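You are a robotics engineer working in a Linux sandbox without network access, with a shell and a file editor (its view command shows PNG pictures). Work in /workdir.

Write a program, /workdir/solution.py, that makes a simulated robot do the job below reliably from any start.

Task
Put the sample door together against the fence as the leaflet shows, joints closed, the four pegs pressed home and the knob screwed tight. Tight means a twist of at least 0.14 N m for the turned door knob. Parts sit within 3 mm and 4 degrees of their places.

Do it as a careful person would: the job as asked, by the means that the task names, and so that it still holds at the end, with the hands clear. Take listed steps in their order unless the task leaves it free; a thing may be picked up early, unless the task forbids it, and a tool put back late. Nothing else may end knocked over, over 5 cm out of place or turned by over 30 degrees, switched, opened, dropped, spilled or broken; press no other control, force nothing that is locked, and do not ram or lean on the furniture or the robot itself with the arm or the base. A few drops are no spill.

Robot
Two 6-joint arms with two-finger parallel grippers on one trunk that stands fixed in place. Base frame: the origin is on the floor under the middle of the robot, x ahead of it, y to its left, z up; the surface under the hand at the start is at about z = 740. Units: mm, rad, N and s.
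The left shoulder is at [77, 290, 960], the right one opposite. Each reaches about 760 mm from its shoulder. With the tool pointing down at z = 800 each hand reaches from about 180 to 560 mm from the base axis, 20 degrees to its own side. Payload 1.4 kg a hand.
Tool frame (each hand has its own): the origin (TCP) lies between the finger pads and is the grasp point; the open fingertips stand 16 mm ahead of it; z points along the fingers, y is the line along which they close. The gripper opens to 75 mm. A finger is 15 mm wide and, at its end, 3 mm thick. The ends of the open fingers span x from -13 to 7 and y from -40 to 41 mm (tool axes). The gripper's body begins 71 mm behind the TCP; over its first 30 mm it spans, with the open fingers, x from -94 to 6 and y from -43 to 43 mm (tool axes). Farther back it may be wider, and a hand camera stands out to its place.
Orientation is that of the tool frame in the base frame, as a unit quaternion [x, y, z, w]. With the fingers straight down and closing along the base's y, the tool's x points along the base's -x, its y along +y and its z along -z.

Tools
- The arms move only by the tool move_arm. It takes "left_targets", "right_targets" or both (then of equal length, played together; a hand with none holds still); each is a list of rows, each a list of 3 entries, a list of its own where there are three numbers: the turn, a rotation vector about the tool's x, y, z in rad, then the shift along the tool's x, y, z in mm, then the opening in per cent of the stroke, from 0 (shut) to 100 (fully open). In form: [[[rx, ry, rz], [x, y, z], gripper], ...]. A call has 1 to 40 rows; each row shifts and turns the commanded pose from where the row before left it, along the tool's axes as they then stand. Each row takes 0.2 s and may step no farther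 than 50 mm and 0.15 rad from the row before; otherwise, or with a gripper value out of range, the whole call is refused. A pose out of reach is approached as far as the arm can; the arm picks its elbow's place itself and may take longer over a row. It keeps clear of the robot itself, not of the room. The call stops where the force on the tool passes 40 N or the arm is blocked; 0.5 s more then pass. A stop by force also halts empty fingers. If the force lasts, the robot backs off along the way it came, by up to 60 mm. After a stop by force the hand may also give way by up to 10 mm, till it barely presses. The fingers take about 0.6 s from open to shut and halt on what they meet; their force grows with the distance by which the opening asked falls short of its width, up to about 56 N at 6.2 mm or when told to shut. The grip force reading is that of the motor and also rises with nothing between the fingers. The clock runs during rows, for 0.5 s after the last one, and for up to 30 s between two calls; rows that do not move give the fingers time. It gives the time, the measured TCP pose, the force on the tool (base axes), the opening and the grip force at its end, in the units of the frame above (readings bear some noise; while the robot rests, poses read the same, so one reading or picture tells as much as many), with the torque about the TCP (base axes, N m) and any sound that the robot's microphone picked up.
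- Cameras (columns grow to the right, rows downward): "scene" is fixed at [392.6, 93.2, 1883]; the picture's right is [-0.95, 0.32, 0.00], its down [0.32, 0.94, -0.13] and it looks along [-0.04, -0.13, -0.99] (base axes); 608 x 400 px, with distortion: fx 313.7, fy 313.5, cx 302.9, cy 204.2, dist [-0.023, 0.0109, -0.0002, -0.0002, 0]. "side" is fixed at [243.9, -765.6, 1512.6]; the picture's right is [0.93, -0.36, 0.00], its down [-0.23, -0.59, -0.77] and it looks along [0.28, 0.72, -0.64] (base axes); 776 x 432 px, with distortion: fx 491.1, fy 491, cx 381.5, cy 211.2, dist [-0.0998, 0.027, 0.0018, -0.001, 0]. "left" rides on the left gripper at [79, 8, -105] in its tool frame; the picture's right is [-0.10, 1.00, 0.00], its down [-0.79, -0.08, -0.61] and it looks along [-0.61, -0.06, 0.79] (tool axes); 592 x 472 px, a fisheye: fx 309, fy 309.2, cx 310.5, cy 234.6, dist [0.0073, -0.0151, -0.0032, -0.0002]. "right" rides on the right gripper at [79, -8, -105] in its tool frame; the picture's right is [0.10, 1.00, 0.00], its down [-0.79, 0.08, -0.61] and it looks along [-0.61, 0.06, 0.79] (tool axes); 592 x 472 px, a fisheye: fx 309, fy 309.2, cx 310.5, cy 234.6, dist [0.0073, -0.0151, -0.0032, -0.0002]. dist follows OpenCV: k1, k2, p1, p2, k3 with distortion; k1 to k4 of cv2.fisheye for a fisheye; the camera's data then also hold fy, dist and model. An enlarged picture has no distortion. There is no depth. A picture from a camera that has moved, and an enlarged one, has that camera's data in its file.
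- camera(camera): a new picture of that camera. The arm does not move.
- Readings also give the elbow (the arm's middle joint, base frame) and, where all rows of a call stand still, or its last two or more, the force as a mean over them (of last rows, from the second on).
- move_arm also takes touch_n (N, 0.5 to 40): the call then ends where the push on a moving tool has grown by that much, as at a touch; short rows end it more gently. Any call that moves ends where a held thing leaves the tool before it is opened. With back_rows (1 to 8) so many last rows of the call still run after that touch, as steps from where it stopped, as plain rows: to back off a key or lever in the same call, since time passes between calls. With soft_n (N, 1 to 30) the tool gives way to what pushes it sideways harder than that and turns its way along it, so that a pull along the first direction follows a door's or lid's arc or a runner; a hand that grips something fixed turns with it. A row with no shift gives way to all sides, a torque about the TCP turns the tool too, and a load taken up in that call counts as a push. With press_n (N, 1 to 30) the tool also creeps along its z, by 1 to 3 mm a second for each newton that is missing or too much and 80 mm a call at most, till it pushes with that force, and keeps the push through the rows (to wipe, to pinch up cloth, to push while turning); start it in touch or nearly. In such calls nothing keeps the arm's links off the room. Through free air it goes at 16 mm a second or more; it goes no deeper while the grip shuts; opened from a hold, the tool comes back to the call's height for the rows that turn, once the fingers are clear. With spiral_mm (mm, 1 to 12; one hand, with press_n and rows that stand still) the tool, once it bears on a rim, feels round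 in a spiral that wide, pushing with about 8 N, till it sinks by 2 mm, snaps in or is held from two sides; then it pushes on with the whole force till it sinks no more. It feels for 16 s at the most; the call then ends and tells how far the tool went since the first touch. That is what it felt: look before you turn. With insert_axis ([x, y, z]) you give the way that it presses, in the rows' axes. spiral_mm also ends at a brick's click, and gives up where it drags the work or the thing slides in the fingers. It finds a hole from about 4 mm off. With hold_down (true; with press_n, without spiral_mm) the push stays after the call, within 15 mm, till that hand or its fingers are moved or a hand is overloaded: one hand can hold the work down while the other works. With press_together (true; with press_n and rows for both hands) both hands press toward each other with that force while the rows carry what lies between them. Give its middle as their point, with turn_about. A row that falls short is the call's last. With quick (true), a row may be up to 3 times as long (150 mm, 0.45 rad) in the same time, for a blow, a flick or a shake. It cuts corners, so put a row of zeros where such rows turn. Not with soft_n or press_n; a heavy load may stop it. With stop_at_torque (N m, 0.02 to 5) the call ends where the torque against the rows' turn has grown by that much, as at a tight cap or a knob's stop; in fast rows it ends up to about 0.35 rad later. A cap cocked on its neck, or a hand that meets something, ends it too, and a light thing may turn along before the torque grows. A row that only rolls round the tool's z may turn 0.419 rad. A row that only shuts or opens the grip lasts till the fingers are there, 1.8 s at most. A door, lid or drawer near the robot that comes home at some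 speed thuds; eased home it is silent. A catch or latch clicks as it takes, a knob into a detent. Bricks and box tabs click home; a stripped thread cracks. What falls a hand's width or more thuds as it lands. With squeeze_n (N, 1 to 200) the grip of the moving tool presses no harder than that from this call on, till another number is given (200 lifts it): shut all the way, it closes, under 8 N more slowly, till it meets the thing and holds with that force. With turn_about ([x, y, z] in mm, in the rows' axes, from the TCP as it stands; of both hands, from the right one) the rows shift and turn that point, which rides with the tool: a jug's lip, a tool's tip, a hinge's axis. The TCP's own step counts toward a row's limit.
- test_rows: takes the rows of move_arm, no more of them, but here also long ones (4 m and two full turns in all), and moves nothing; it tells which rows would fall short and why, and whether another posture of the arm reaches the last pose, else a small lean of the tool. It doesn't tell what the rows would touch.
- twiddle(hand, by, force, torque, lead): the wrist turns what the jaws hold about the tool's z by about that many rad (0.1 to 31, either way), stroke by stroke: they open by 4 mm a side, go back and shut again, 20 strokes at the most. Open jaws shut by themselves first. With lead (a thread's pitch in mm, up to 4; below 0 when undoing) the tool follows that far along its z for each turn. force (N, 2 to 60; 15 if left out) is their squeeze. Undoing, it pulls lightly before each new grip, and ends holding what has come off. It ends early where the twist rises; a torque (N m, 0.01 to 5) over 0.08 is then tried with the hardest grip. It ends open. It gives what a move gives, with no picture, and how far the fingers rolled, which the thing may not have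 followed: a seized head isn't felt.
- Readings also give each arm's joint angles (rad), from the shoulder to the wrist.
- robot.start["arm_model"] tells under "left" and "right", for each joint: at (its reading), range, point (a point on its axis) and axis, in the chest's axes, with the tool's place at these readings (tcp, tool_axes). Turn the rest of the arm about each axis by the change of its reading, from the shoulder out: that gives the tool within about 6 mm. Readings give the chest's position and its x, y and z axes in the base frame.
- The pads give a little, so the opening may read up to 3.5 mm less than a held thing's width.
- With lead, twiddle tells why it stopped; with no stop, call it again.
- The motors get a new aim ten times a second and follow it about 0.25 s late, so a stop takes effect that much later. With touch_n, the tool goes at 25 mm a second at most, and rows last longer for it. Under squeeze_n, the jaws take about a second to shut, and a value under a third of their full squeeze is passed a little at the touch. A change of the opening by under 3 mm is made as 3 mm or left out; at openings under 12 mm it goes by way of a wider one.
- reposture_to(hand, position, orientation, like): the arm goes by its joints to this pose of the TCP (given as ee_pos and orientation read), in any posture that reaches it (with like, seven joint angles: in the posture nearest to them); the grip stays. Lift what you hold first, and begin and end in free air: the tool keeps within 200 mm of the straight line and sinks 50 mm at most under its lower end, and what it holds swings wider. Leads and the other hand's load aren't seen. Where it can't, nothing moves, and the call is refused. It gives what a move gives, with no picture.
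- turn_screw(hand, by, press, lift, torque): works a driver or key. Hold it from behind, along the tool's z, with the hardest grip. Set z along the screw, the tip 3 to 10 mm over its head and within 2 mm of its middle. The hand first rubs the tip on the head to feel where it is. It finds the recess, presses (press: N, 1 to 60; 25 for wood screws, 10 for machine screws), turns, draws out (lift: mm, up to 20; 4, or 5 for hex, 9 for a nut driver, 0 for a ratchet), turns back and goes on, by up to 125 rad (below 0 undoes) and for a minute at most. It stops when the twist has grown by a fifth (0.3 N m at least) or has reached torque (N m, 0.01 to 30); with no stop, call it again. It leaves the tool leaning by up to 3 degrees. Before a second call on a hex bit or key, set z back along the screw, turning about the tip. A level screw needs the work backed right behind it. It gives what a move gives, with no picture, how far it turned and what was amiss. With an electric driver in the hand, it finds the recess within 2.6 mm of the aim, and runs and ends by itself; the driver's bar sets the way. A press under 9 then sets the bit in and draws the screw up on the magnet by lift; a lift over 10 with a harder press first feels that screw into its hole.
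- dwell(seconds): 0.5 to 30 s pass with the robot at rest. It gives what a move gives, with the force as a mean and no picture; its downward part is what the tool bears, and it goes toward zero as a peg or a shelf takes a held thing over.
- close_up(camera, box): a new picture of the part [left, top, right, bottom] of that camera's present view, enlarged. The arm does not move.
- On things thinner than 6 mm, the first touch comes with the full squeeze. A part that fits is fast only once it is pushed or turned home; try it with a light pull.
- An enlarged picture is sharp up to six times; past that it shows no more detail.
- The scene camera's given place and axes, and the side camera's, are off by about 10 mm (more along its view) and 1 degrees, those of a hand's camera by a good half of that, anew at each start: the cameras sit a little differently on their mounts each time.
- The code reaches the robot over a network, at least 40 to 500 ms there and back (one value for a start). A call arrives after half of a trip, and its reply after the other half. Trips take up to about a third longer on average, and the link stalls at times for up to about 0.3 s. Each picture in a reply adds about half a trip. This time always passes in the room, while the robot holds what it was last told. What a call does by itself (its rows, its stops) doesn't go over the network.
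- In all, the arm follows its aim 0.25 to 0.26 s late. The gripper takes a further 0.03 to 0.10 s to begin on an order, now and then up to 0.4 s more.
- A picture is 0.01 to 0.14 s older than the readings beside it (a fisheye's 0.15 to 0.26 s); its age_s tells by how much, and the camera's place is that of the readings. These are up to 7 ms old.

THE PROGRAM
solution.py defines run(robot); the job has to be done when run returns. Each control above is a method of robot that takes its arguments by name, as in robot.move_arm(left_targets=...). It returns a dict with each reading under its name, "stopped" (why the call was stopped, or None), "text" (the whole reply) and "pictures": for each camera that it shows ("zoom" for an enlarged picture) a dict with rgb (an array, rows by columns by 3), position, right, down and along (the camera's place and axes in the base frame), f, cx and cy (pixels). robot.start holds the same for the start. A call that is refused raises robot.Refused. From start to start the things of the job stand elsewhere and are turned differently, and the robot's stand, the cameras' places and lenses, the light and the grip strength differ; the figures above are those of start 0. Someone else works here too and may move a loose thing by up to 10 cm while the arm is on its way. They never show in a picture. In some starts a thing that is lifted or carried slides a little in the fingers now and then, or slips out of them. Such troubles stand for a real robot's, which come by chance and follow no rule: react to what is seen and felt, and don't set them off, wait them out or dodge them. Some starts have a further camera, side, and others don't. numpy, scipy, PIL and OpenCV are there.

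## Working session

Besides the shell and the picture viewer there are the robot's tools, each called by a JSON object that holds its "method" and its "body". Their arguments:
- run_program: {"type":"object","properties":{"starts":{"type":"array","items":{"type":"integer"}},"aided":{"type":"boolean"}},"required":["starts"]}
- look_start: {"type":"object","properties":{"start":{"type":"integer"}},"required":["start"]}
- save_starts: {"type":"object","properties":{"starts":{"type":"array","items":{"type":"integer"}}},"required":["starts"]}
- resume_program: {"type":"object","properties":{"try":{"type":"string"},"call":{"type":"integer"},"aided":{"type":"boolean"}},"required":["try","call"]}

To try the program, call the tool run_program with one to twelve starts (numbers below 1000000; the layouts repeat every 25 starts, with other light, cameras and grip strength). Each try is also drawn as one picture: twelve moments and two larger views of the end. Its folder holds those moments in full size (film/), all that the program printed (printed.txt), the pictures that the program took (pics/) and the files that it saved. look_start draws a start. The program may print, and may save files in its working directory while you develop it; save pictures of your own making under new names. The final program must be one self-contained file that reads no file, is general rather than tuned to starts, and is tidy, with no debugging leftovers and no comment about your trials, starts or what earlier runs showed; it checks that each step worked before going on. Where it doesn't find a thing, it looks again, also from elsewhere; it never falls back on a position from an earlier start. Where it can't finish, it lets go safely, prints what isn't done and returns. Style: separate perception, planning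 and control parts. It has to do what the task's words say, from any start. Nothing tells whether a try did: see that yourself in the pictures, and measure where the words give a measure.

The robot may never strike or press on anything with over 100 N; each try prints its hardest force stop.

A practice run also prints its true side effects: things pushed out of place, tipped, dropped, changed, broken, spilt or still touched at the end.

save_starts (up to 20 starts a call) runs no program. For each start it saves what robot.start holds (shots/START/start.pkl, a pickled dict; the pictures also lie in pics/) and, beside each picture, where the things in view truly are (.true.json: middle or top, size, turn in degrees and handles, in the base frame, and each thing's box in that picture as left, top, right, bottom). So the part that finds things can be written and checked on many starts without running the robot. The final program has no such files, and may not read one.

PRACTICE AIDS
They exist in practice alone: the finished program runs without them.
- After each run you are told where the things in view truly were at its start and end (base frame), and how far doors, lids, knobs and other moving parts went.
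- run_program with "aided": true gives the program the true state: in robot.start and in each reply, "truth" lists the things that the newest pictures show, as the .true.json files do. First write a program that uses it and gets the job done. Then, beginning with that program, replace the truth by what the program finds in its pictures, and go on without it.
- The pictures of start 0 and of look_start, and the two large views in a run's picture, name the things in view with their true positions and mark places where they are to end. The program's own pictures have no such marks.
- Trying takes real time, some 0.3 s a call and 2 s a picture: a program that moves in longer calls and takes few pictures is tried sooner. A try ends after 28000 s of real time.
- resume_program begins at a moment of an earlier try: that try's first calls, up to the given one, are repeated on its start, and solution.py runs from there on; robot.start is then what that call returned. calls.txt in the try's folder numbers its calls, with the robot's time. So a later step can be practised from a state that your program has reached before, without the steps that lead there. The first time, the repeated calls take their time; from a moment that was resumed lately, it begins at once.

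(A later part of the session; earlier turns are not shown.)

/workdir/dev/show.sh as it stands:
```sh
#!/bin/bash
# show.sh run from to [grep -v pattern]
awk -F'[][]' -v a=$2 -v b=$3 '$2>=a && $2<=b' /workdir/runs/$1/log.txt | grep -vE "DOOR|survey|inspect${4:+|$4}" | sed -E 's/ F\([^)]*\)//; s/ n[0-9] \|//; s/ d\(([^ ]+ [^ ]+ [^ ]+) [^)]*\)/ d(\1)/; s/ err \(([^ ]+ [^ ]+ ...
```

```bash
cd /workdir && sed -n 1,237p src/20_models.py; cat dev/replay.py
```

```text
# ----------------------------------------------------------------------------
# Perception: what the things look like
#
# Places are given in the kit's frame: the origin lies in the middle of the kit
# board's top, x points at the fence, y to the left and z up.
# ----------------------------------------------------------------------------

PINE, CEDAR, WALNUT, FELT, BLACK, STEEL, UNKNOWN, TABLE, DESK_MAT = range(9)

KIT_HALF = np.array([147.5, 430.0])
KIT_HEIGHT = 17.0
TABLE_HEIGHT = 740.0
FENCE_X = 131.0
STOP_X = 102.0
HOLDER_Y = -375.0
HOLDER_XS = (5.0, 43.0, 81.0, 119.0)
THICKNESS = 18.0
HOLE_INSET = 6.0
HOLE_Y = 110.0
PEG_LENGTH = 35.0
PEG_FOOT = 2.0
STUD_TOP = 29.0
KNOB_HEIGHT = 28.0
KNOB_HEAD = 20.5
FLAT_PARTS = ("grooved stile", "tongued stile", "rail", "board")
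ROUND_PARTS = ("peg", "knob")


class Solid:
    """A convex piece of one material."""

    def __init__(self, corners, material):
        self.corners = np.array(corners, float)
        self.material = material
        hull = ConvexHull(self.corners)
        _, first, face = np.unique(hull.equations.round(4) + 0.0, axis=0,
                                   return_index=True, return_inverse=True)
        face = face.ravel()
        self.planes = hull.equations[first]
        self.edges = sorted({tuple(sorted(set(hull.simplices[a]) & set(hull.simplices[b])))
                             for a, neighbours in enumerate(hull.neighbors)
                             for b in neighbours if face[a] != face[b]})


class Shape:
    """Convex pieces and round marks (x, y, z, radius), with points along all their edges.

    The marks, and the edges that cross a long shape, tell the most about how it lies.
    """

    def __init__(self, solids, marks=(), step=2.5):
        self.solids = solids
        self.marks = marks
        points, tangents = [], []
        for solid in solids:
            for a, b in solid.edges:
                run = solid.corners[b] - solid.corners[a]
                length = np.linalg.norm(run)
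                count = max(1, int(length / step)) if length > 1 else 0
                points += [solid.corners[a] + run * (k + 0.5) / count for k in range(count)]
                tangents += [run / length] * count
        plain = len(points)
        for x, y, z, radius in marks:
            for angle in np.arange(12) * math.pi / 6:
                points.append((x + radius * math.cos(angle), y + radius * math.sin(angle), z))
                tangents.append((-math.sin(angle), math.cos(angle), 0))
        self.points = np.array(points)
        self.tangents = np.array(tangents)
        self.marked = np.arange(len(points)) >= plain
        self.corners = np.vstack([solid.corners for solid in solids])
        self.low = self.corners.min(axis=0)
        self.high = self.corners.max(axis=0)
        self.middle = (self.low + self.high) / 2
        size = self.high - self.low
        self.telling = self.marked | ((size.max() > 100) & (np.abs(self.tangents[:, size.argmax()]) < 0.5))


def box(xs, ys, zs):
    return list(itertools.product(xs, ys, zs))


def both(value):
    return (-value, value)


def mirrored(corners, x=1, y=1):
    return np.array(corners, float) * (x, y, 1)


def turned(profile, sides=20):
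    """Corners of a round piece, from its (radius, height) profile."""
    angles = np.arange(sides) * 2 * math.pi / sides
    grow = 2 / (1 + math.cos(math.pi / sides))
    return [(grow * r * math.cos(a), grow * r * math.sin(a), z) for r, z in profile for a in angles]


def kit_shape():
    x, y = KIT_HALF
    solids = [Solid(box(both(x), both(y), (-16, -0.05)), PINE),
              Solid(box(both(x - 0.4), both(y - 0.4), (-1, 0)), FELT),
              Solid(box((FENCE_X, 145), both(146), (0, 14)), PINE),
              Solid(box((-10, 134), (HOLDER_Y - 15, HOLDER_Y + 15), (0, 14)), PINE)]
    solids += [Solid(box((STOP_X, FENCE_X), (131 * side, 146 * side), (0, 14)), PINE) for side in both(1)]
    screws = [(a, b * side, 14, 3) for side in both(1) for a, b in ((138.5, 90), (108, 138.5), (126, 138.5))]
    return Shape(solids, screws, step=4)


def stile_shape(tongued):
    """Long along y. The mortises open toward +x in the tongued stile, toward -x in the grooved one."""
    slot = (5.4, 12.6)
    pieces = [box(both(19), both(130), (0, slot[0])), box(both(19), both(130), (slot[1], THICKNESS)),
              box(both(19), (122.4, 130), slot), box(both(19), (-130, -122.4), slot),
              box((-19, -9), both(122.4), slot), box((-9, 19 if tongued else 12), both(97.6), slot)]
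    facing = 1 if tongued else -1
    solids = [Solid(mirrored(piece, x=facing), PINE) for piece in pieces]
    if tongued:
        solids.append(Solid(box((19, 22.5), both(91), (6, 12)) + box((24,), both(91), (7.5, 10.5)), PINE))
        solids.append(Solid(turned([(2, THICKNESS), (2, STUD_TOP - 0.6), (1.4, STUD_TOP)], 12), STEEL))
    return Shape(solids, [(facing * HOLE_INSET, y, THICKNESS, 4.25) for y in both(HOLE_Y)])


def rail_shape():
    """Long along x, with the groove toward +y."""
    tenon = box((72, 96), (-11, 13), (6, 12)) + box((99,), (-9, 11), (7.5, 10.5))
    pieces = [box(both(72), both(19), (0, 5.2)), box(both(72), both(19), (12.8, THICKNESS)),
              box(both(72), (-19, 13), (5.2, 12.8)), tenon, mirrored(tenon, x=-1)]
    return Shape([Solid(piece, PINE) for piece in pieces], [(x, 1, 12, 4.7) for x in both(85)])


def board_shape():
    """Long along y, with the tongue toward +x."""
    def face(inner, shoulder, outer):
        return (box(both(18), both(90.5), (inner, shoulder)) + box(both(16.8), both(91.7), (inner, shoulder))
                + box(both(16.5), both(91.7), (outer,)))
    tongue = box((-12, 21.5), both(96.6), (6, 12)) + box((23,), both(95.1), (7.5, 10.5))
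    return Shape([Solid(piece, CEDAR) for piece in (face(12.6, 16.5, THICKNESS), face(5.4, 1.5, 0), tongue)])


def joined_shape(places):
    """One shape for several bodies, each at its place. The boards lie loose in it, so their edges don't count."""
    solids = [Solid(carry(place, solid.corners), solid.material)
              for body, place in places.items() for solid in body.shape.solids]
    marks = [(*carry(place, mark[:3]), mark[3]) for body, place in places.items() for mark in body.shape.marks]
    shape = Shape([solid for solid in solids if solid.material != CEDAR], marks)
    shape.solids = solids
    return shape


@functools.lru_cache(maxsize=None)
def finger_shape(opening):
    """Both fingers, in the tool's frame."""
    tip = box((-6.1, 6.5), (-0.6, 1.9), (16,))
    kink = box((-29.5, 7.1), (0.2, 6.3), (-11.4,))
    root = box((-67.5, 7.2), (3.2, 23), (-52,))
    return Shape([Solid(mirrored(np.add(piece, (0, opening / 2, 0)), y=side), BLACK)
                  for piece in (tip + kink, kink + root) for side in both(1)], step=1.5)


SHAPES = {
    "kit": kit_shape(),
    "grooved stile": stile_shape(False),
    "tongued stile": stile_shape(True),
    "rail": rail_shape(),
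    "board": board_shape(),
    "peg": Shape([Solid(turned([(2.8, 0), (4, 4), (4, PEG_LENGTH)], 16), WALNUT)], step=1.2),
    "knob": Shape([Solid(turned([(11, 0), (11, 12.5)]), WALNUT),
                   Solid(turned([(11, 12.5), (15.5, 16), (15.5, 25), (12, KNOB_HEIGHT)]), WALNUT)]),
    "palm": Shape([Solid(box((-110, 14), both(70), (-110, -54)), BLACK)], step=500),
}


class Body:
    """A shape at a pose, and how far that pose may be off."""

    def __init__(self, kind, place, doubt=None, shape=None):
        self.kind = kind
        self.shape = shape or SHAPES[kind]
        self.pose = place
        self.doubt = doubt

    def copy(self, least_doubt):
        return Body(self.kind, self.pose, np.maximum(self.doubt, least_doubt), self.shape)

    @property
    def middle(self):
        return carry(self.pose, self.shape.middle)

    @property
    def bottom(self):
        return carry(self.pose, self.shape.corners)[:, 2].min()

    @property
    def axes(self):
        """The axes of the doubt: its own, but the kit's for a round part."""
        return twice(np.eye(3) if self.kind in ROUND_PARTS else self.pose[:3, :3])

    @property
    def covariance(self):
        return self.axes * self.doubt ** 2 @ self.axes.T

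    @property
    def has_fallen(self):
        return self.kind in ROUND_PARTS and lean_of(self.pose) > 0.6


def cast(bodies, origin, directions):
    """What rays meet first: distance, index of the body, material and the surface's normal."""
    count = len(directions)
    reach = np.full(count, 1e5)
    owner = np.full(count, -1)
    material = np.full(count, UNKNOWN)
    normal = np.tile((0.0, 0.0, 1.0), (count, 1))
    for index, body in enumerate(bodies):
        start = carry(inverse(body.pose), origin)
        local = directions @ body.pose[:3, :3]
        local[local == 0] = 1e-9
        low, high = (body.shape.low - start) / local, (body.shape.high - start) / local
        near = np.flatnonzero(np.minimum(low, high).max(axis=1) < np.maximum(low, high).min(axis=1))
        for solid in body.shape.solids if len(near) else ():
            slope = local[near] @ solid.planes[:, :3].T
            slope[slope == 0] = 1e-9
            distance = -(solid.planes[:, :3] @ start + solid.planes[:, 3]) / slope
            entries = np.where(slope < 0, distance, -np.inf)
            entry = entries.max(axis=1)
            hit = (entry > 0) & (entry < np.where(slope > 0, distance, np.inf).min(axis=1)) & (entry < reach[near])
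            rays = near[hit]
            reach[rays], owner[rays], material[rays] = entry[hit], index, solid.material
            normal[rays] = solid.planes[entries[hit].argmax(axis=1), :3] @ body.pose[:3, :3].T
    return reach, owner, material, normal


def depth_in(body, points):
    """How deep points lie in a body; below 0, at least how far outside."""
    local = carry(inverse(body.pose), points)
    return np.max([-(local @ solid.planes[:, :3].T + solid.planes[:, 3]).max(axis=-1)
                   for solid in body.shape.solids], axis=0)
"""rebuild the hand view of a logged look: rv(run, look_number) -> job, view"""
import sys; sys.path.insert(0,'/workdir/dev')
from harness import *
import glob,re
def load(f):
    d=json.load(open(f[:-4]+'.json')); d['rgb']=cv2.imread(f)[...,::-1].copy(); return d
def rv(run,n,opening=75):
    L=open(f'/workdir/runs/{run}/log.txt').read()
    m=re.search(rf'\[(\d+)\] look #{n} ([lr]) \(([^)]*)\)',L); call=int(m[1]); x,y,z,h,t=map(float,m[3].split())
    cps=sorted(int(re.findall(r'cp_(\d+)',f)[0]) for f in glob.glob(f'/workdir/runs/{run}/cp_*.pkl'))
    arm=restore(f'{run}/cp_{cps[-1]}.pkl').worker.arms['lr'.index(m[2])]
    j=restore(f'{run}/cp_{max([c for c in cps if c<call],default=cps[0])}.pkl')
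    k=sum(1 for l in open(f'/workdir/runs/{run}/calls.txt') if int(l.split()[0])<=call and l.split()[3] in('camera','close_up'))
    f=[f for f in sorted(glob.glob(f'/workdir/runs/{run}/pics/*.png'),key=lambda f:int(f.split('/')[-1].split('_')[0])) if '/000_' not in f][k-1]
    tool=pose((x,y,z),rotation((0,0,np.radians(h)))@rotation((0,-np.radians(t),0))@DOWN)
    view=View(load(f),tool@arm.mount,np.diag(spread(1,0.7)**2),hand_bodies(tool,opening))
    b=j.bench; view.balance(b.bodies+view.riders,b.felt.get(arm.side)); b.align(view,[])
    return j,view
```

```bash
cd /workdir && for r in 614 619; do grep "DROP" runs/050_start$r/log.txt; grep survey runs/050_start$r/log.txt | tail -2 | grep -o "^\[[0-9]*\]\|peg([^)]*)" | tr '\n' ' '; echo; grep -E "look #|fetch" runs/050_start$r/log.txt | tail -9 | cut -c1-190; done; python3 - <<'EOF'
import cv2,glob,numpy as np
ims=[]
for r in (614,619):
    fs=sorted(glob.glob(f'/workdir/runs/050_start{r}/pics/*zoom.png'),key=lambda f:int(f.split('/')[-1].split('_')[0]))
    ims.append(cv2.resize(cv2.imread(fs[-3]),(900,592)))
cv2.imwrite('/tmp/a.png',np.hstack(ims))
EOF
```

```text
[524] DROP peg (-34.9 -162.6 52.1 15.1 0.5)
[544] DROP peg (-59.6 -116.3 51.0 20.8 0.2)
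[592] peg(107.3 -109.3 3.0 0.1 0.0) peg(107.3 110.7 3.0 -0.2 0.0) peg(-42.7 -158.0 4.0 146.8 90.0) [596] peg(107.3 -109.3 3.0 0.1 0.0) peg(107.3 110.7 3.0 -0.2 0.0) peg(-42.7 -158.0 4.0 146.8 90.0) 
[570] fetch peg right grip (-6.7 0.0 37.9 -0.0 11.0) open 24 final True
[570] fetch peg right grip (-6.7 0.0 37.9 -0.0 11.0) open 24 final True
[573] look #135 r (-55.3 -141.6 69.7 17.0 11.1) sh 0.67/1039 d(-0.3 0.8 0.2 0.1 0.0 0.1) n1 | peg (-50.3 -139.0 -0.0 -0.0 0.0) 0.05/119 T(-6.7 -9.0 -13.5 147.0 90.0) LOW peg(-50 -139)0.05/11
[573] fetch peg None
[580] fetch peg None
[584] fetch peg None
[588] fetch peg None
[592] fetch peg None
[596] fetch peg None
[527] DROP peg (59.9 -228.8 53.6 2.6 0.5)
[547] DROP peg (97.6 -145.1 54.7 12.4 0.2)
[567] DROP peg (84.5 -335.0 51.1 -7.7 0.3)
[591] DROP peg (107.6 -117.4 53.3 15.4 0.5)
[1023] peg(107.2 -110.7 3.0 0.1 0.0) peg(107.7 109.3 3.0 0.2 0.0) peg(-63.7 -110.4 3.1 0.2 0.0) [1027] peg(107.2 -110.7 3.0 0.1 0.0) peg(107.7 109.3 3.0 0.2 0.0) peg(-63.7 -110.4 3.1 0.2 0.0) 
[1031] look #250 l (-91.6 133.3 114.7 -68.5 11.1) sh 0.75/625 d(0.6 1.4 0.4 0.0 0.0 0.3) n1
[1033] look #251 l (-24.3 248.8 108.3 -0.6 17.3) sh 0.87/593 d(-0.6 -1.1 -0.1 -0.0 0.1 -0.1) n1
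[1035] look #252 l (-24.7 380.6 166.9 0.6 23.1) sh 0.81/558 d(0.1 0.4 0.3 0.0 -0.1 0.1) n1
[1037] look #253 l (-139.7 378.2 145.6 -0.3 0.4) sh 0.74/1131 d(0.4 -0.4 0.0 0.0 -0.1 -0.1) n1
[1039] look #254 l (-139.1 202.1 146.5 0.1 0.4) sh 0.69/1351 d(0.2 -0.1 0.1 -0.0 -0.1 -0.1) n1
[1041] look #255 l (-157.7 30.9 145.7 -0.2 2.9) sh 0.71/1453 d(0.1 0.6 -0.5 0.2 0.0 -0.1) n1
[1044] look #256 r (-43.2 -90.5 148.4 -0.2 17.0) sh 0.84/1095 d(-0.0 0.4 -0.3 0.0 0.0 0.0) n1
[1046] look #257 r (-92.8 -134.0 116.2 68.1 11.0) sh 0.75/645 d(0.4 -2.0 0.5 -0.0 0.1 -0.5) n1
[1046] fetch peg None
```

View /tmp/a.png

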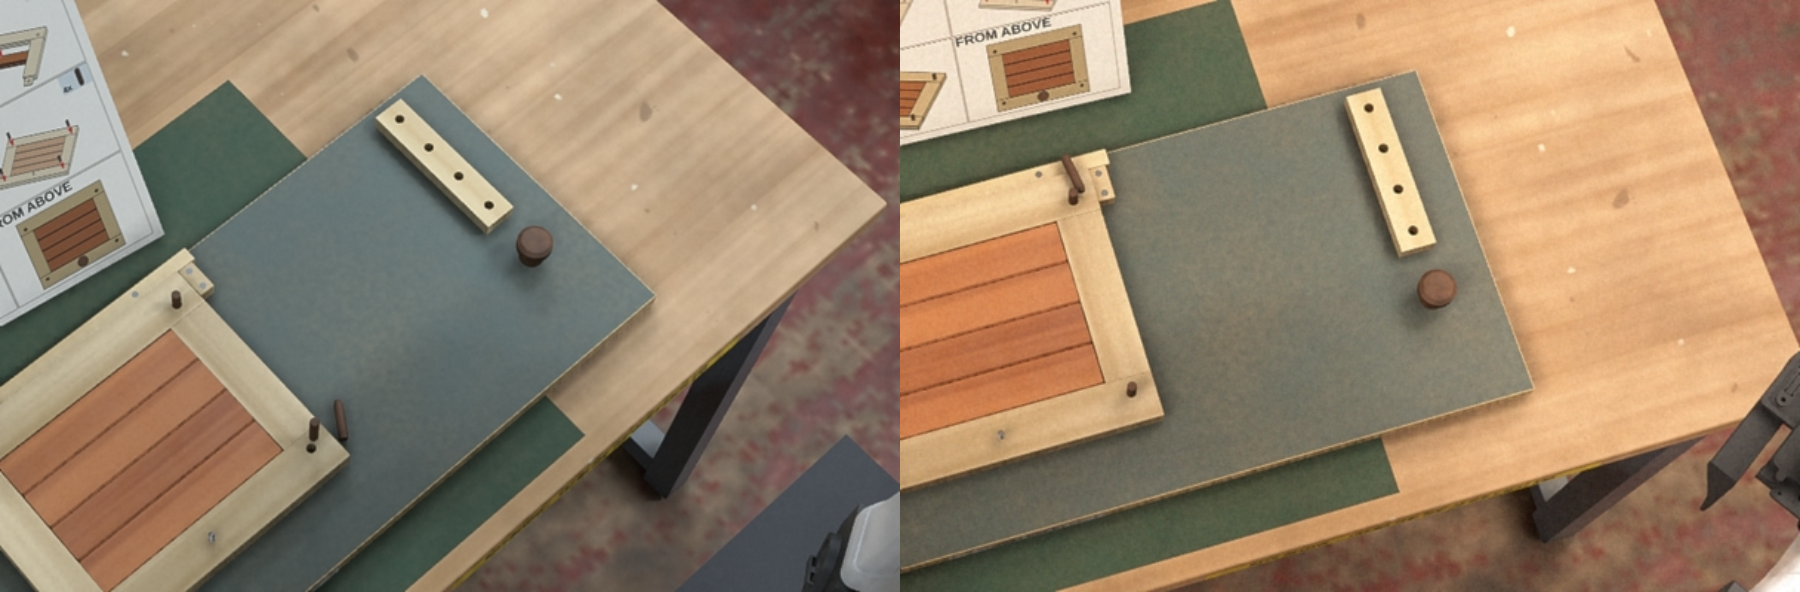

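```bash
cd /workdir && grep -E "=====|DOOR" runs/050_start617/log.txt | tail -28 | sed -E 's/(board|peg|rail)\([^)]*\)T\([^)]*\) ?//g' | cut -c1-220 | head -14; echo; grep -E "TROUBLE|=====|DROP" runs/050_start609/log.txt | tail -22 | cut -c1-170; echo; grep -B12 -A3 "passed its limit" runs/050_start601/log.txt | grep -v survey | head -24 | cut -c1-200
```

```text
[308] DOOR groov(113.1 1.7 -0.0 -0.1 0.0)T(-0.1 -0.7 0.0 0.0 0.0) 
[308] ===== pushing board 4 home t=560 real=801
[322] DOOR groov(113.7 1.7 -0.0 -0.2 0.0)T(-0.7 -0.7 0.0 0.0 0.0) 
[322] ===== squaring the rails for the tongued stile t=586 real=837
[333] DOOR groov(113.6 1.2 -0.0 -0.1 0.0)T(-0.6 -0.2 0.0 0.0 0.0) 
[333] ===== squaring the rails for the tongued stile t=610 real=860
[342] DOOR groov(114.0 1.1 0.0 0.1 0.0)T(-1.0 -0.1 -0.0 0.0 0.0) 
[342] ===== squaring the rails for the tongued stile t=623 real=873
[351] DOOR groov(114.0 1.0 0.0 0.1 0.0)T(-1.0 0.0 -0.0 0.0 0.0) 
[351] ===== laying the tongued stile t=635 real=886
[374] DOOR groov(113.7 1.1 0.0 0.2 0.0)T(-0.7 -0.1 -0.0 0.0 0.0) tongu(-112.1 1.5 0.0 0.3 0.0)T(0.6 0.5 -0.5 0.0 0.0)
[374] ===== pushing the tongued stile home t=673 real=946
[415] DOOR groov(114.4 0.8 0.0 -0.4 0.0)T(-1.4 0.2 -0.0 0.0 0.0) tongu(-69.4 0.9 0.0 0.0 0.0)T(-0.1 0.1 -0.5 0.0 0.0)
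[415] ===== pressing peg 1 home t=728 real=1026

[478] swing TROUBLE injected: the held thing left the tool
[500] DROP peg (34.5 -248.7 52.3 -22.5 0.7)
[502] swing TROUBLE injected: the held thing left the tool
[511] inspect TROUBLE the peg isn't where it was
[662] ===== pushing the tongued stile home t=1354 real=2063
[764] ===== screwing the knob tight t=1629 real=2413
[885] look TROUBLE the frame isn't where it was
[905] ===== pushing the tongued stile home t=1970 real=2816
[907] look TROUBLE the frame isn't where it was
[907] inspect TROUBLE the frame isn't where it was
[916] look TROUBLE the frame isn't where it was
[916] inspect TROUBLE the frame isn't where it was
[934] ===== screwing the knob tight t=2025 real=2870
[954] orbit TROUBLE the right arm stopped short: stopped in row 25 (right hand): the held thing left the tool; the commanded pose is now the measured one
[974] ===== pushing the tongued stile home t=2126 real=2968
[988] ===== bringing the frame back to the fence t=2146 real=2990
[1010] ===== pushing the tongued stile home t=2189 real=3036
[1020] ===== screwing the knob tight t=2205 real=3052
[1043] ===== pushing the tongued stile home t=2272 real=3129
[1063] ===== pushing the tongued stile home t=2302 real=3175
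[1074] ===== squaring the door t=2318 real=3192
[1111] ===== None t=2368 real=3277

[227] DOOR groov(113.2 0.4 -0.0 -0.0 0.0)T(-0.2 -0.4 0.0 0.0 0.0) rail(21.1 -111.4 0.0 0.4 0.0)T(-0.1 0.4 -0.0 0.0 0.0) rail(20.6 113.0 0.0 179.3 0.0)T(0.4 -1.0 -0.0 179.0 0.0) board(76.2 0.4 -0.0 -0.
[227] ===== laying board 3 t=502 real=736
[227] fetch board None
[227] fetch board left grip (4.8 3.0 22.5 -90.0 23.5) open 58 final False
[227] fetch board left grip (4.8 3.0 22.5 -90.0 23.5) open 58 final False
[228] swing l (-172.3 384.4 68.3 82.4 23.5) err (0.7 2.1 2.6 0.1 -0.1 0.4)
[229] look #55 l (-171.0 382.4 65.0 82.1 23.4) sh 0.47/999 d(2.0 0.1 -0.7 0.0 -0.0 0.0) n1 | board (-166.9 385.6 -8.4 173.8 30.9) 0.47/489 T(0.7 -1.3 -0.1 174.0 32.0) LOW board(101 306)0.24/259
[229] inspect board (-166.9 385.6 -8.4 173.8 30.9)
[231] line (-176.7 383.6 34.9 83.8 23.5) err (1.3 -1.2 0.6 0.1 -0.4 0.0) F(0.5 -0.6 1.3)
[232] look #56 l (-177.1 384.6 34.4 83.7 23.3) sh 0.58/834 d(0.8 -0.1 0.1 0.0 -0.1 -0.1) n1 | board (-165.8 385.2 -7.9 173.8 31.6) 0.48/412 T(-0.4 -1.0 -0.4 174.0 32.0)
[233] line (-175.6 383.3 13.3 83.8 23.5) err (1.9 -1.5 0.5 -0.1 -0.2 -0.5) F(0.0 0.9 1.7)
[234] settle 1x left (1.0 -0.5 0.7 -0.0 -0.0 -0.6)
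[235] move_arm {} STOP: stopped in row 1 (left hand): the force on the tool passed its limit at 40 N (the readings are from after the stop); the commanded pose is now the measured one [('t', 524.1), (
[235] pick TROUBLE the left arm stopped short: stopped in row 1 (left hand): the force on the tool passed its limit at 40 N (the readings are from after the stop); the commanded pose is now the measur
[238] line (-175.3 384.2 68.3 84.3 23.9) err (0.3 -0.0 1.8 0.2 -0.3 -0.2) F(0.4 -0.5 -2.4)
[239] swing l (-295.8 502.1 231.7 59.6 8.8) err (1.3 3.8 -2.8 -0.5 -0.6 0.3)
```

```bash
cd /workdir && W=210 dev/show.sh 050_start609 872 925 "settle|release" | cut -c1-210 | head -50; grep DOOR runs/050_start609/log.txt | sed -n '/^\[\(764\|905\|934\|974\|988\|1020\|1074\)\]/p' | sed -E 's/(board|peg)\([^)]*\)T\([^)]*\) ?//g; s/-0\.0/0/g; s/\.0([ )])/\1/g' | cut -c1-330
```

```text
[872] orbit -215 -> (-75.4 5.5 45.5 -67.6 11.4) lag(0.1 2.2 -0.3 0.7 -0.3 2) tw 0.18 M(0.18 08 0.18) w30.1 g29.4
[875] orbit 215 -> (-68.1 -2.1 47.5 144.7 11.2) lag(-0.3 1.7 -0.9 1 0.8 -0.9) tw 02 M(0.04 02 02) w47 g0.0
[876] look #196 r (-68.1 -2.5 47.3 144.6 11.1) sh 0.97/458 d(0 -0.4 -0.2) knob (-71.6 -0.5 18.2 0 0) 0.80/64 T(-0.4 0.5 -0.2 23 0)
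[881] orbit -215 -> (-78.4 6.7 43.4 -66.9 11.1) lag(-0.5 1.9 -0.3 1 -0.2 4.4) tw 0.61 M(0.01 07 0.61) w29.8 g35.7
[884] orbit 215 -> (-71.5 -1.6 46.5 144.6 11.2) lag(-0.3 1.8 -1 0.8 0.7 -1.1) tw 06 M(0.06 0.03 06) w46.7 g0.0
[885] look TROUBLE the frame isn't where it was
[888] line (-71.3 -0.7 77.5 144.9 11.2) e(0.9 1 0.4)
[889] swing r (-333.2 -478.2 231.6 -58.1 5.2) e(-3.1 -2.2 -0.3)
[894] swing r (-119.4 -73.5 77.6 -1.9 32) e(-0.6 3.7 -0.5)
[895] look #197 r (-119.4 -77.5 77.8 -2.4 32) sh 0.83/1257 d(-0.7 -0.3 -0.3) tongued (-78.3 5.6 0.1 -3 0) 0.96/335 T(0.8 -0.5 -0.6 -3 0)
[897] line (-121.9 -72.2 21.6 -3 32) e(-0.3 3.4 1)
[899] line (-106.5 -74.8 21.5 -0.4 32) e(4.1 -2.7 -0.2)
[900] line (-105.1 -76.5 21.4 0 32) e(6 -3.6 0.1) f(0 0 0)
[901] line (-105.1 -77.6 21.6 0 32) e(2.7 -2.6 0) f(1 0 0)
[902] line (-104.1 -77.6 21.5 0 32) e(1.6 -1.9 -0.5) f(5 0 0)
[903] line (-111.7 -75.7 26.1 -0.1 32.1) e(-1.5 2 1.2)
[904] line (-110.2 -77.7 77.1 -0.4 32) e(-0.8 -0.4 -0.8)
[905] look #198 r (-108.9 -77.3 78.1 -0.3 31.9) sh 0.67/1305 d(0.5 0.1 0.2) tongued (-70.8 3.5 0 0.2 0) 0.88/263 T(0.3 -0.5 -0.5 0 0)
[905] ===== pushing the tongued stile home t=1970 real=2816
[906] swing r (-110.3 3.4 77.1 0.2 32) e(-1.9 1 -0.5)
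[907] look TROUBLE the frame isn't where it was
[910] swing r (-333.6 -478.3 231.9 -58 5.3) e(-1.7 -1.7 -0.1)
[915] swing l (-72.1 145.7 77.3 0.1 20) e(-1.1 -0.6 -1.6)
[916] look TROUBLE the frame isn't where it was
[919] swing l (-335.8 536.4 230.1 59.3 2.7) e(-1.5 -0.6 -0.1)
[924] swing r (-110.3 3.4 77.1 0.1 32) e(-1.2 1.6 -0.6)
[925] look #199 r (-109.2 1.8 77.6 0.1 32) sh 0.75/1217 d(-0.1 -0.1 -0.1) tongued (-70.6 3.7 0 0.2 0) 0.93/278 T(0.1 -0.7 -0.5 0 0) LOW groov(106 0)0.23/102
[764] DOOR groov(113.2 0.3 0 -0.1 0)T(-0.2 -0.3 0 0 0) rail(22 -110.6 0 -0.1 0)T(-1 -1.4 0 0 0) rail(22.3 111.4 0 179.9 0)T(-1.3 -1.4 0 -180 0) tongu(-70.5 -1 0 0.2 0)T(0 -1.1 -0.6 0 0) 
[905] DOOR groov(105.5 -0.1 0 -2.4 0)T(7.5 0.1 0 0 0) rail(9.9 -107.3 0 -2.4 0)T(11.1 -1.7 0 -1 0) rail(19.2 114.5 0 177.6 0)T(1.8 -1.5 0 179 0) tongu(-70.8 3.5 0 0.2 0)T(0.3 -0.5 -0.5 0 0) knob(-77.9 6 18.1 -1.9 0)T(6.9 -3 -0.1 3 0)
[934] DOOR groov(106.8 0.2 0 -3.4 0)T(6.2 -0.2 0 0 0) rail(9.3 -105.2 0 -3.4 0)T(11.7 -4.8 0 0 0) rail(22.6 116.4 0.1 176.6 0)T(-1.6 -4.4 -0.1 -180 0) tongu(-69.8 1.9 0 0 0)T(0.3 -0.9 -0.5 0 0) knob(-69.7 1.8 18.1 -0.3 0)T(-0.3 -0.8 -0.1 3 0)
[974] DOOR groov(106.8 0.6 0 -3.4 0)T(5.2 0.4 0 0 0) rail(9.3 -104.8 0 -3.4 0)T(11.7 -4.2 0 -1 0) rail(22.6 116.8 0.1 176.6 0)T(-3.6 -3.8 -0.1 179 0) tongu(-72.1 3.4 0 0.6 0)T(0.6 -0.4 -0.5 1 0) knob(-80.8 4.9 19.6 -1.8 0)T(8.8 -1.9 -1.6 3 0)
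[988] DOOR groov(107.9 0.5 0 -4 0)T(5.1 0.5 0 0 0) rail(9.4 -103.8 0 -4 0)T(11.6 -6.2 0 0 0) rail(24.9 117.6 0.1 176 0)T(-3.9 -5.6 -0.1 -180 0) tongu(-69.7 1.9 0 0 0)T(0.2 -0.9 -0.5 0 0) knob(-80.8 4.1 19.6 -1.8 0)T(10.8 -3.1 -1.6 3 0)
[1020] DOOR groov(113.6 1.1 0.1 -0.1 0)T(-0.6 -0.1 -0.1 0 0) rail(22.5 -109.8 0.1 -0.1 0)T(-1.5 -0.2 -0.1 0 0) rail(22.7 112.2 0.1 179.9 0)T(-1.7 -0.2 -0.1 -180 0) tongu(-69.7 1.8 0 0.1 0)T(0.2 -0.8 -0.5 0 0) knob(-71.1 1.9 19.1 0 0)T(1.1 -0.9 -1.1 3 0)
[1074] DOOR groov(113.7 1.2 0.1 0 0)T(-0.7 -0.2 -0.1 0 0) rail(22.7 -109.8 0.1 0 0)T(-1.7 0.8 -0.1 0 0) rail(22.7 112.2 0.1 -180 0)T(-1.7 0.8 -0.1 -180 0) tongu(-69.8 2.8 0 0 0)T(0.3 -0.8 -0.5 0 0) knob(-77.9 4.4 18.9 0 0)T(7.9 -2.4 -0.9 3 0)
```

```bash
cd /workdir && grep -E "=====|TROUBLE|DROP" runs/050_start617/log.txt | tail -16 | cut -c1-150; grep survey runs/050_start617/log.txt | tail -1 | sed -E 's/board\([^)]*\) ?//g; s/-0\.0/0/g; s/\.0([ )])/\1/g'; grep -E "orbit -|look #.*knob" runs/050_start617/log.txt | tail -22 | sed -E 's/lag\([^)]*\)//; s/ F\([^)]*\)//; s/ d\([^)]*\)//' | cut -c1-170
```

```text
[497] ===== pressing peg 3 home t=838 real=1197
[509] DROP peg (-33.7 -163.2 52.5 9.3 0.3)
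[511] swing TROUBLE injected: the held thing left the tool
[565] ===== pressing peg 4 home t=932 real=1319
[568] inspect TROUBLE the peg isn't where it was
[579] inspect TROUBLE the peg isn't where it was
[644] ===== screwing the knob tight t=1154 real=1757
[657] DROP knob (-59.2 -93.5 53.1 -14.5 0.1)
[659] swing TROUBLE injected: the held thing left the tool
[710] DROP knob (-75.5 4.8 53.6 18.5 0.4)
[712] swing TROUBLE injected: the held thing left the tool
[763] DROP knob (-117.9 99.3 49.1 -34.6 2.2)
[765] swing TROUBLE injected: the held thing left the tool
[794] ===== screwing the knob tight t=1501 real=2186
[919] ===== pushing the tongued stile home t=1822 real=2541
[930] ===== squaring the door t=1838 real=2557
[965] survey grooved(107.4 -0.3 0.1 -3.4 0) rail(9.9 -105.7 0.1 -3.4 0) rail(23.1 115.9 0.1 176.6 0) tongued(-70 2.9 0 0.1 0) peg(94.8 -109.8 3.1 -3.4 0) peg(107.9 109.8 3.1 -3.2 0) peg(-63.9 -107.1 3 0 0) peg(-64.1 112.9 3 0.1 0) knob(-74.4 3.3 20.5 -0.1 0)
[828] orbit -220 -> (-71.1 7.3 52.5 -78.6 11.0)  tw 0.02 M(0.00 -0.06 0.02) w47.6 g0.1
[830] look #188 r (-71.8 -1.6 49.6 139.6 11.1) sh 0.78/563 n1 | knob (-71.9 0.5 22.5 -0.0 0.0) 0.80/65 T(0.9 -1.5 -0.5 61.0 0.0)
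[833] orbit -220 -> (-73.1 2.6 48.7 -77.1 11.1)  tw 0.07 M(-0.09 0.06 0.07) w29.6 g29.1
[837] look #189 r (-68.5 0.3 51.4 140.1 10.9) sh 0.78/441 n1 | knob (-71.2 -0.1 21.2 0.0 0.0) 0.82/62 T(0.2 0.1 0.8 -158.0 0.0)
[842] orbit -220 -> (-73.8 3.3 46.2 -80.1 10.7)  tw 0.07 M(-0.06 0.05 0.07) w29.6 g28.0
[846] look #190 r (-69.8 -0.5 50.4 139.9 11.0) sh 0.97/433 n1 | knob (-71.0 0.0 21.5 -0.0 0.0) 0.81/62 T(0.0 -0.0 -0.5 -18.0 0.0)
[848] orbit -220 -> (-73.4 4.0 49.5 -77.8 11.2)  tw 0.07 M(-0.15 0.06 0.07) w29.6 g29.9
[852] look #191 r (-68.1 -0.3 49.7 140.3 10.8) sh 0.79/436 n1 | knob (-71.4 0.1 21.3 -0.0 0.0) 0.79/62 T(0.4 0.9 -0.3 124.0 0.0)
[855] orbit -220 -> (-75.1 6.4 48.6 -80.1 10.8)  tw 0.09 M(-0.12 0.01 0.09) w29.6 g28.7
[859] look #192 r (-69.3 -3.4 49.7 139.6 11.1) sh 0.83/438 n1 | knob (-71.2 0.1 20.4 -0.0 0.0) 0.83/64 T(0.2 0.9 -0.4 -95.0 0.0)
[862] orbit -220 -> (-75.2 7.0 48.6 -76.2 11.3)  tw 0.06 M(-0.02 -0.03 0.06) w30.0 g29.5
[866] look #193 r (-69.8 -3.4 47.3 139.8 11.3) sh 0.77/436 n1 | knob (-71.2 0.3 20.2 -0.0 0.0) 0.80/65 T(-0.8 0.7 -0.2 46.0 0.0)
[869] orbit -220 -> (-73.9 5.4 47.0 -76.6 11.3)  tw 0.06 M(-0.04 -0.03 0.06) w30.0 g29.6
[873] look #194 r (-70.6 -0.7 47.6 139.8 11.1) sh 0.81/431 n1 | knob (-71.4 0.6 19.7 -0.0 0.0) 0.80/61 T(-0.6 0.4 -0.7 -173.0 0.0)
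[875] orbit -220 -> (-74.2 4.5 46.1 -77.7 11.2)  tw 0.03 M(-0.05 0.03 0.03) w29.6 g27.3
[879] look #195 r (-70.1 -0.7 47.9 140.2 11.0) sh 0.84/434 n1 | knob (-71.4 0.8 19.1 -0.0 0.0) 0.79/61 T(-0.6 1.2 -0.1 -32.0 0.0)
[881] orbit -220 -> (-75.5 7.7 47.7 -77.4 10.8)  tw 0.04 M(-0.08 0.01 0.04) w29.6 g29.6
[885] look #196 r (-69.5 -3.8 45.2 140.0 11.3) sh 0.81/429 n1 | knob (-71.7 0.9 19.0 -0.0 0.0) 0.80/65 T(-0.3 1.1 0.0 109.0 0.0)
[888] orbit -220 -> (-79.5 6.8 45.7 -74.6 11.8)  tw 0.45 M(0.01 -0.07 0.45) w30.0 g30.5
[892] look #197 r (-68.9 -4.6 46.4 139.8 11.3) sh 0.48/608 n1 | knob (-73.3 0.6 21.0 -0.0 0.0) 0.34/65 T(-3.7 4.4 -3.0 -82.0 0.0)
[897] orbit -220 -> (-78.6 5.2 47.6 -78.8 10.8)  tw 0.64 M(-0.04 -0.04 0.64) w30.0 g30.5
[901] look #198 r (-77.6 6.3 80.6 -78.4 10.7) sh 0.49/530 n1 | knob (-73.6 0.9 20.9 -0.0 0.0) 0.10/61 T(-3.4 4.1 -2.9 -82.0 0.0)
```

```bash
cd /workdir && for d in runs/042_* runs/050_*; do echo -n "${d:5} "; grep -E "orbit -" $d/log.txt | awk '{for(i=1;i<=NF;i++){if($i=="tw")t=$(i+1); if($i ~ /^g[0-9]/)g=$i}; if(g=="g0.0"||g=="g0.1"||g=="g0.2") printf "base %s: ", t; else printf "%s/%s ", t, substr(g,2,2)}' | awk '{n=NF; s=""; for(i=1;i<=NF;i++) if($i=="base") b=$(i+1); for(i=(n>5?n-4:1);i<=n;i++) s=s" "$i; print "base",b,s}'; done
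```

```text
042_start401 base 0.01:  0.08/28 0.06/28 0.04/28 0.35/28 0.34/27
042_start402 base 0.06:  0.06/28 0.06/29 0.06/31 0.47/28 0.38/28
042_start407 base 0.03:  0.07/29 0.30/29 0.23/27 0.39/34 0.38/34
042_start409 base 0.03:  0.05/28 0.07/28 0.21/29 0.39/33 0.33/33
042_start410 base 0.10:  0.06/29 0.05/30 0.03/29 0.69/29 0.40/28
042_start412 base 0.04:  0.04/30 0.04/30 0.09/30 0.43/32 0.38/30
042_start414 base 0.02:  0.07/28 0.03/27 0.06/33 0.29/28 0.30/33
042_start415 base 0.06:  0.08/28 0.05/27 0.23/28 0.33/34 0.34/34
042_start417 base 0.01:  0.36/30 base 0.01: 0.44/29 0.27/28
042_start419 base 0.07:  0.05/28 0.06/28 0.15/29 0.42/29 0.39/29
042_start420 base 0.03:  0.09/29 0.06/30 0.09/30 0.36/30 0.33/28
042_start421 base 0.05:  0.07/27 0.07/28 0.08/28 0.67/29 0.70/27
050_start601 base 0.03:  0.10/27 0.08/27 0.08/28 0.43/28 0.48/28
050_start604 base 0.00:  0.07/28 0.05/29 0.04/28 0.41/30 0.39/28
050_start605 050_start607 base 0.05:  0.04/29 0.05/29 0.25/29 0.42/34 0.30/34
050_start609 base 0.06:  0.47/29 base 0.06: 0.46/28 0.44/29
050_start610 050_start612 base 0.06:  0.04/32 0.11/31 0.06/32 0.80/33 0.42/31
050_start614 050_start617 base 0.02:  0.06/29 0.03/27 0.04/29 0.45/30 0.64/30
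050_start619 050_start620 050_start622 base 0.04:  0.09/27 0.06/28 0.04/28 0.32/29 0.31/29
```

```bash
cd /workdir && ls && wc -l src/*
```

```text
build.py
dev
pics
runs
shots
showtruth.py
showtruth2.py
solution.py
src
start0
truth.txt
    14 src/00_head.py
    84 src/10_geometry.py
   237 src/20_models.py
   436 src/30_vision.py
   257 src/35_search.py
   262 src/38_bench.py
   554 src/40_planning.py
   500 src/50_arm.py
   481 src/60_skills.py
   270 src/70_job.py
  3095 total
```

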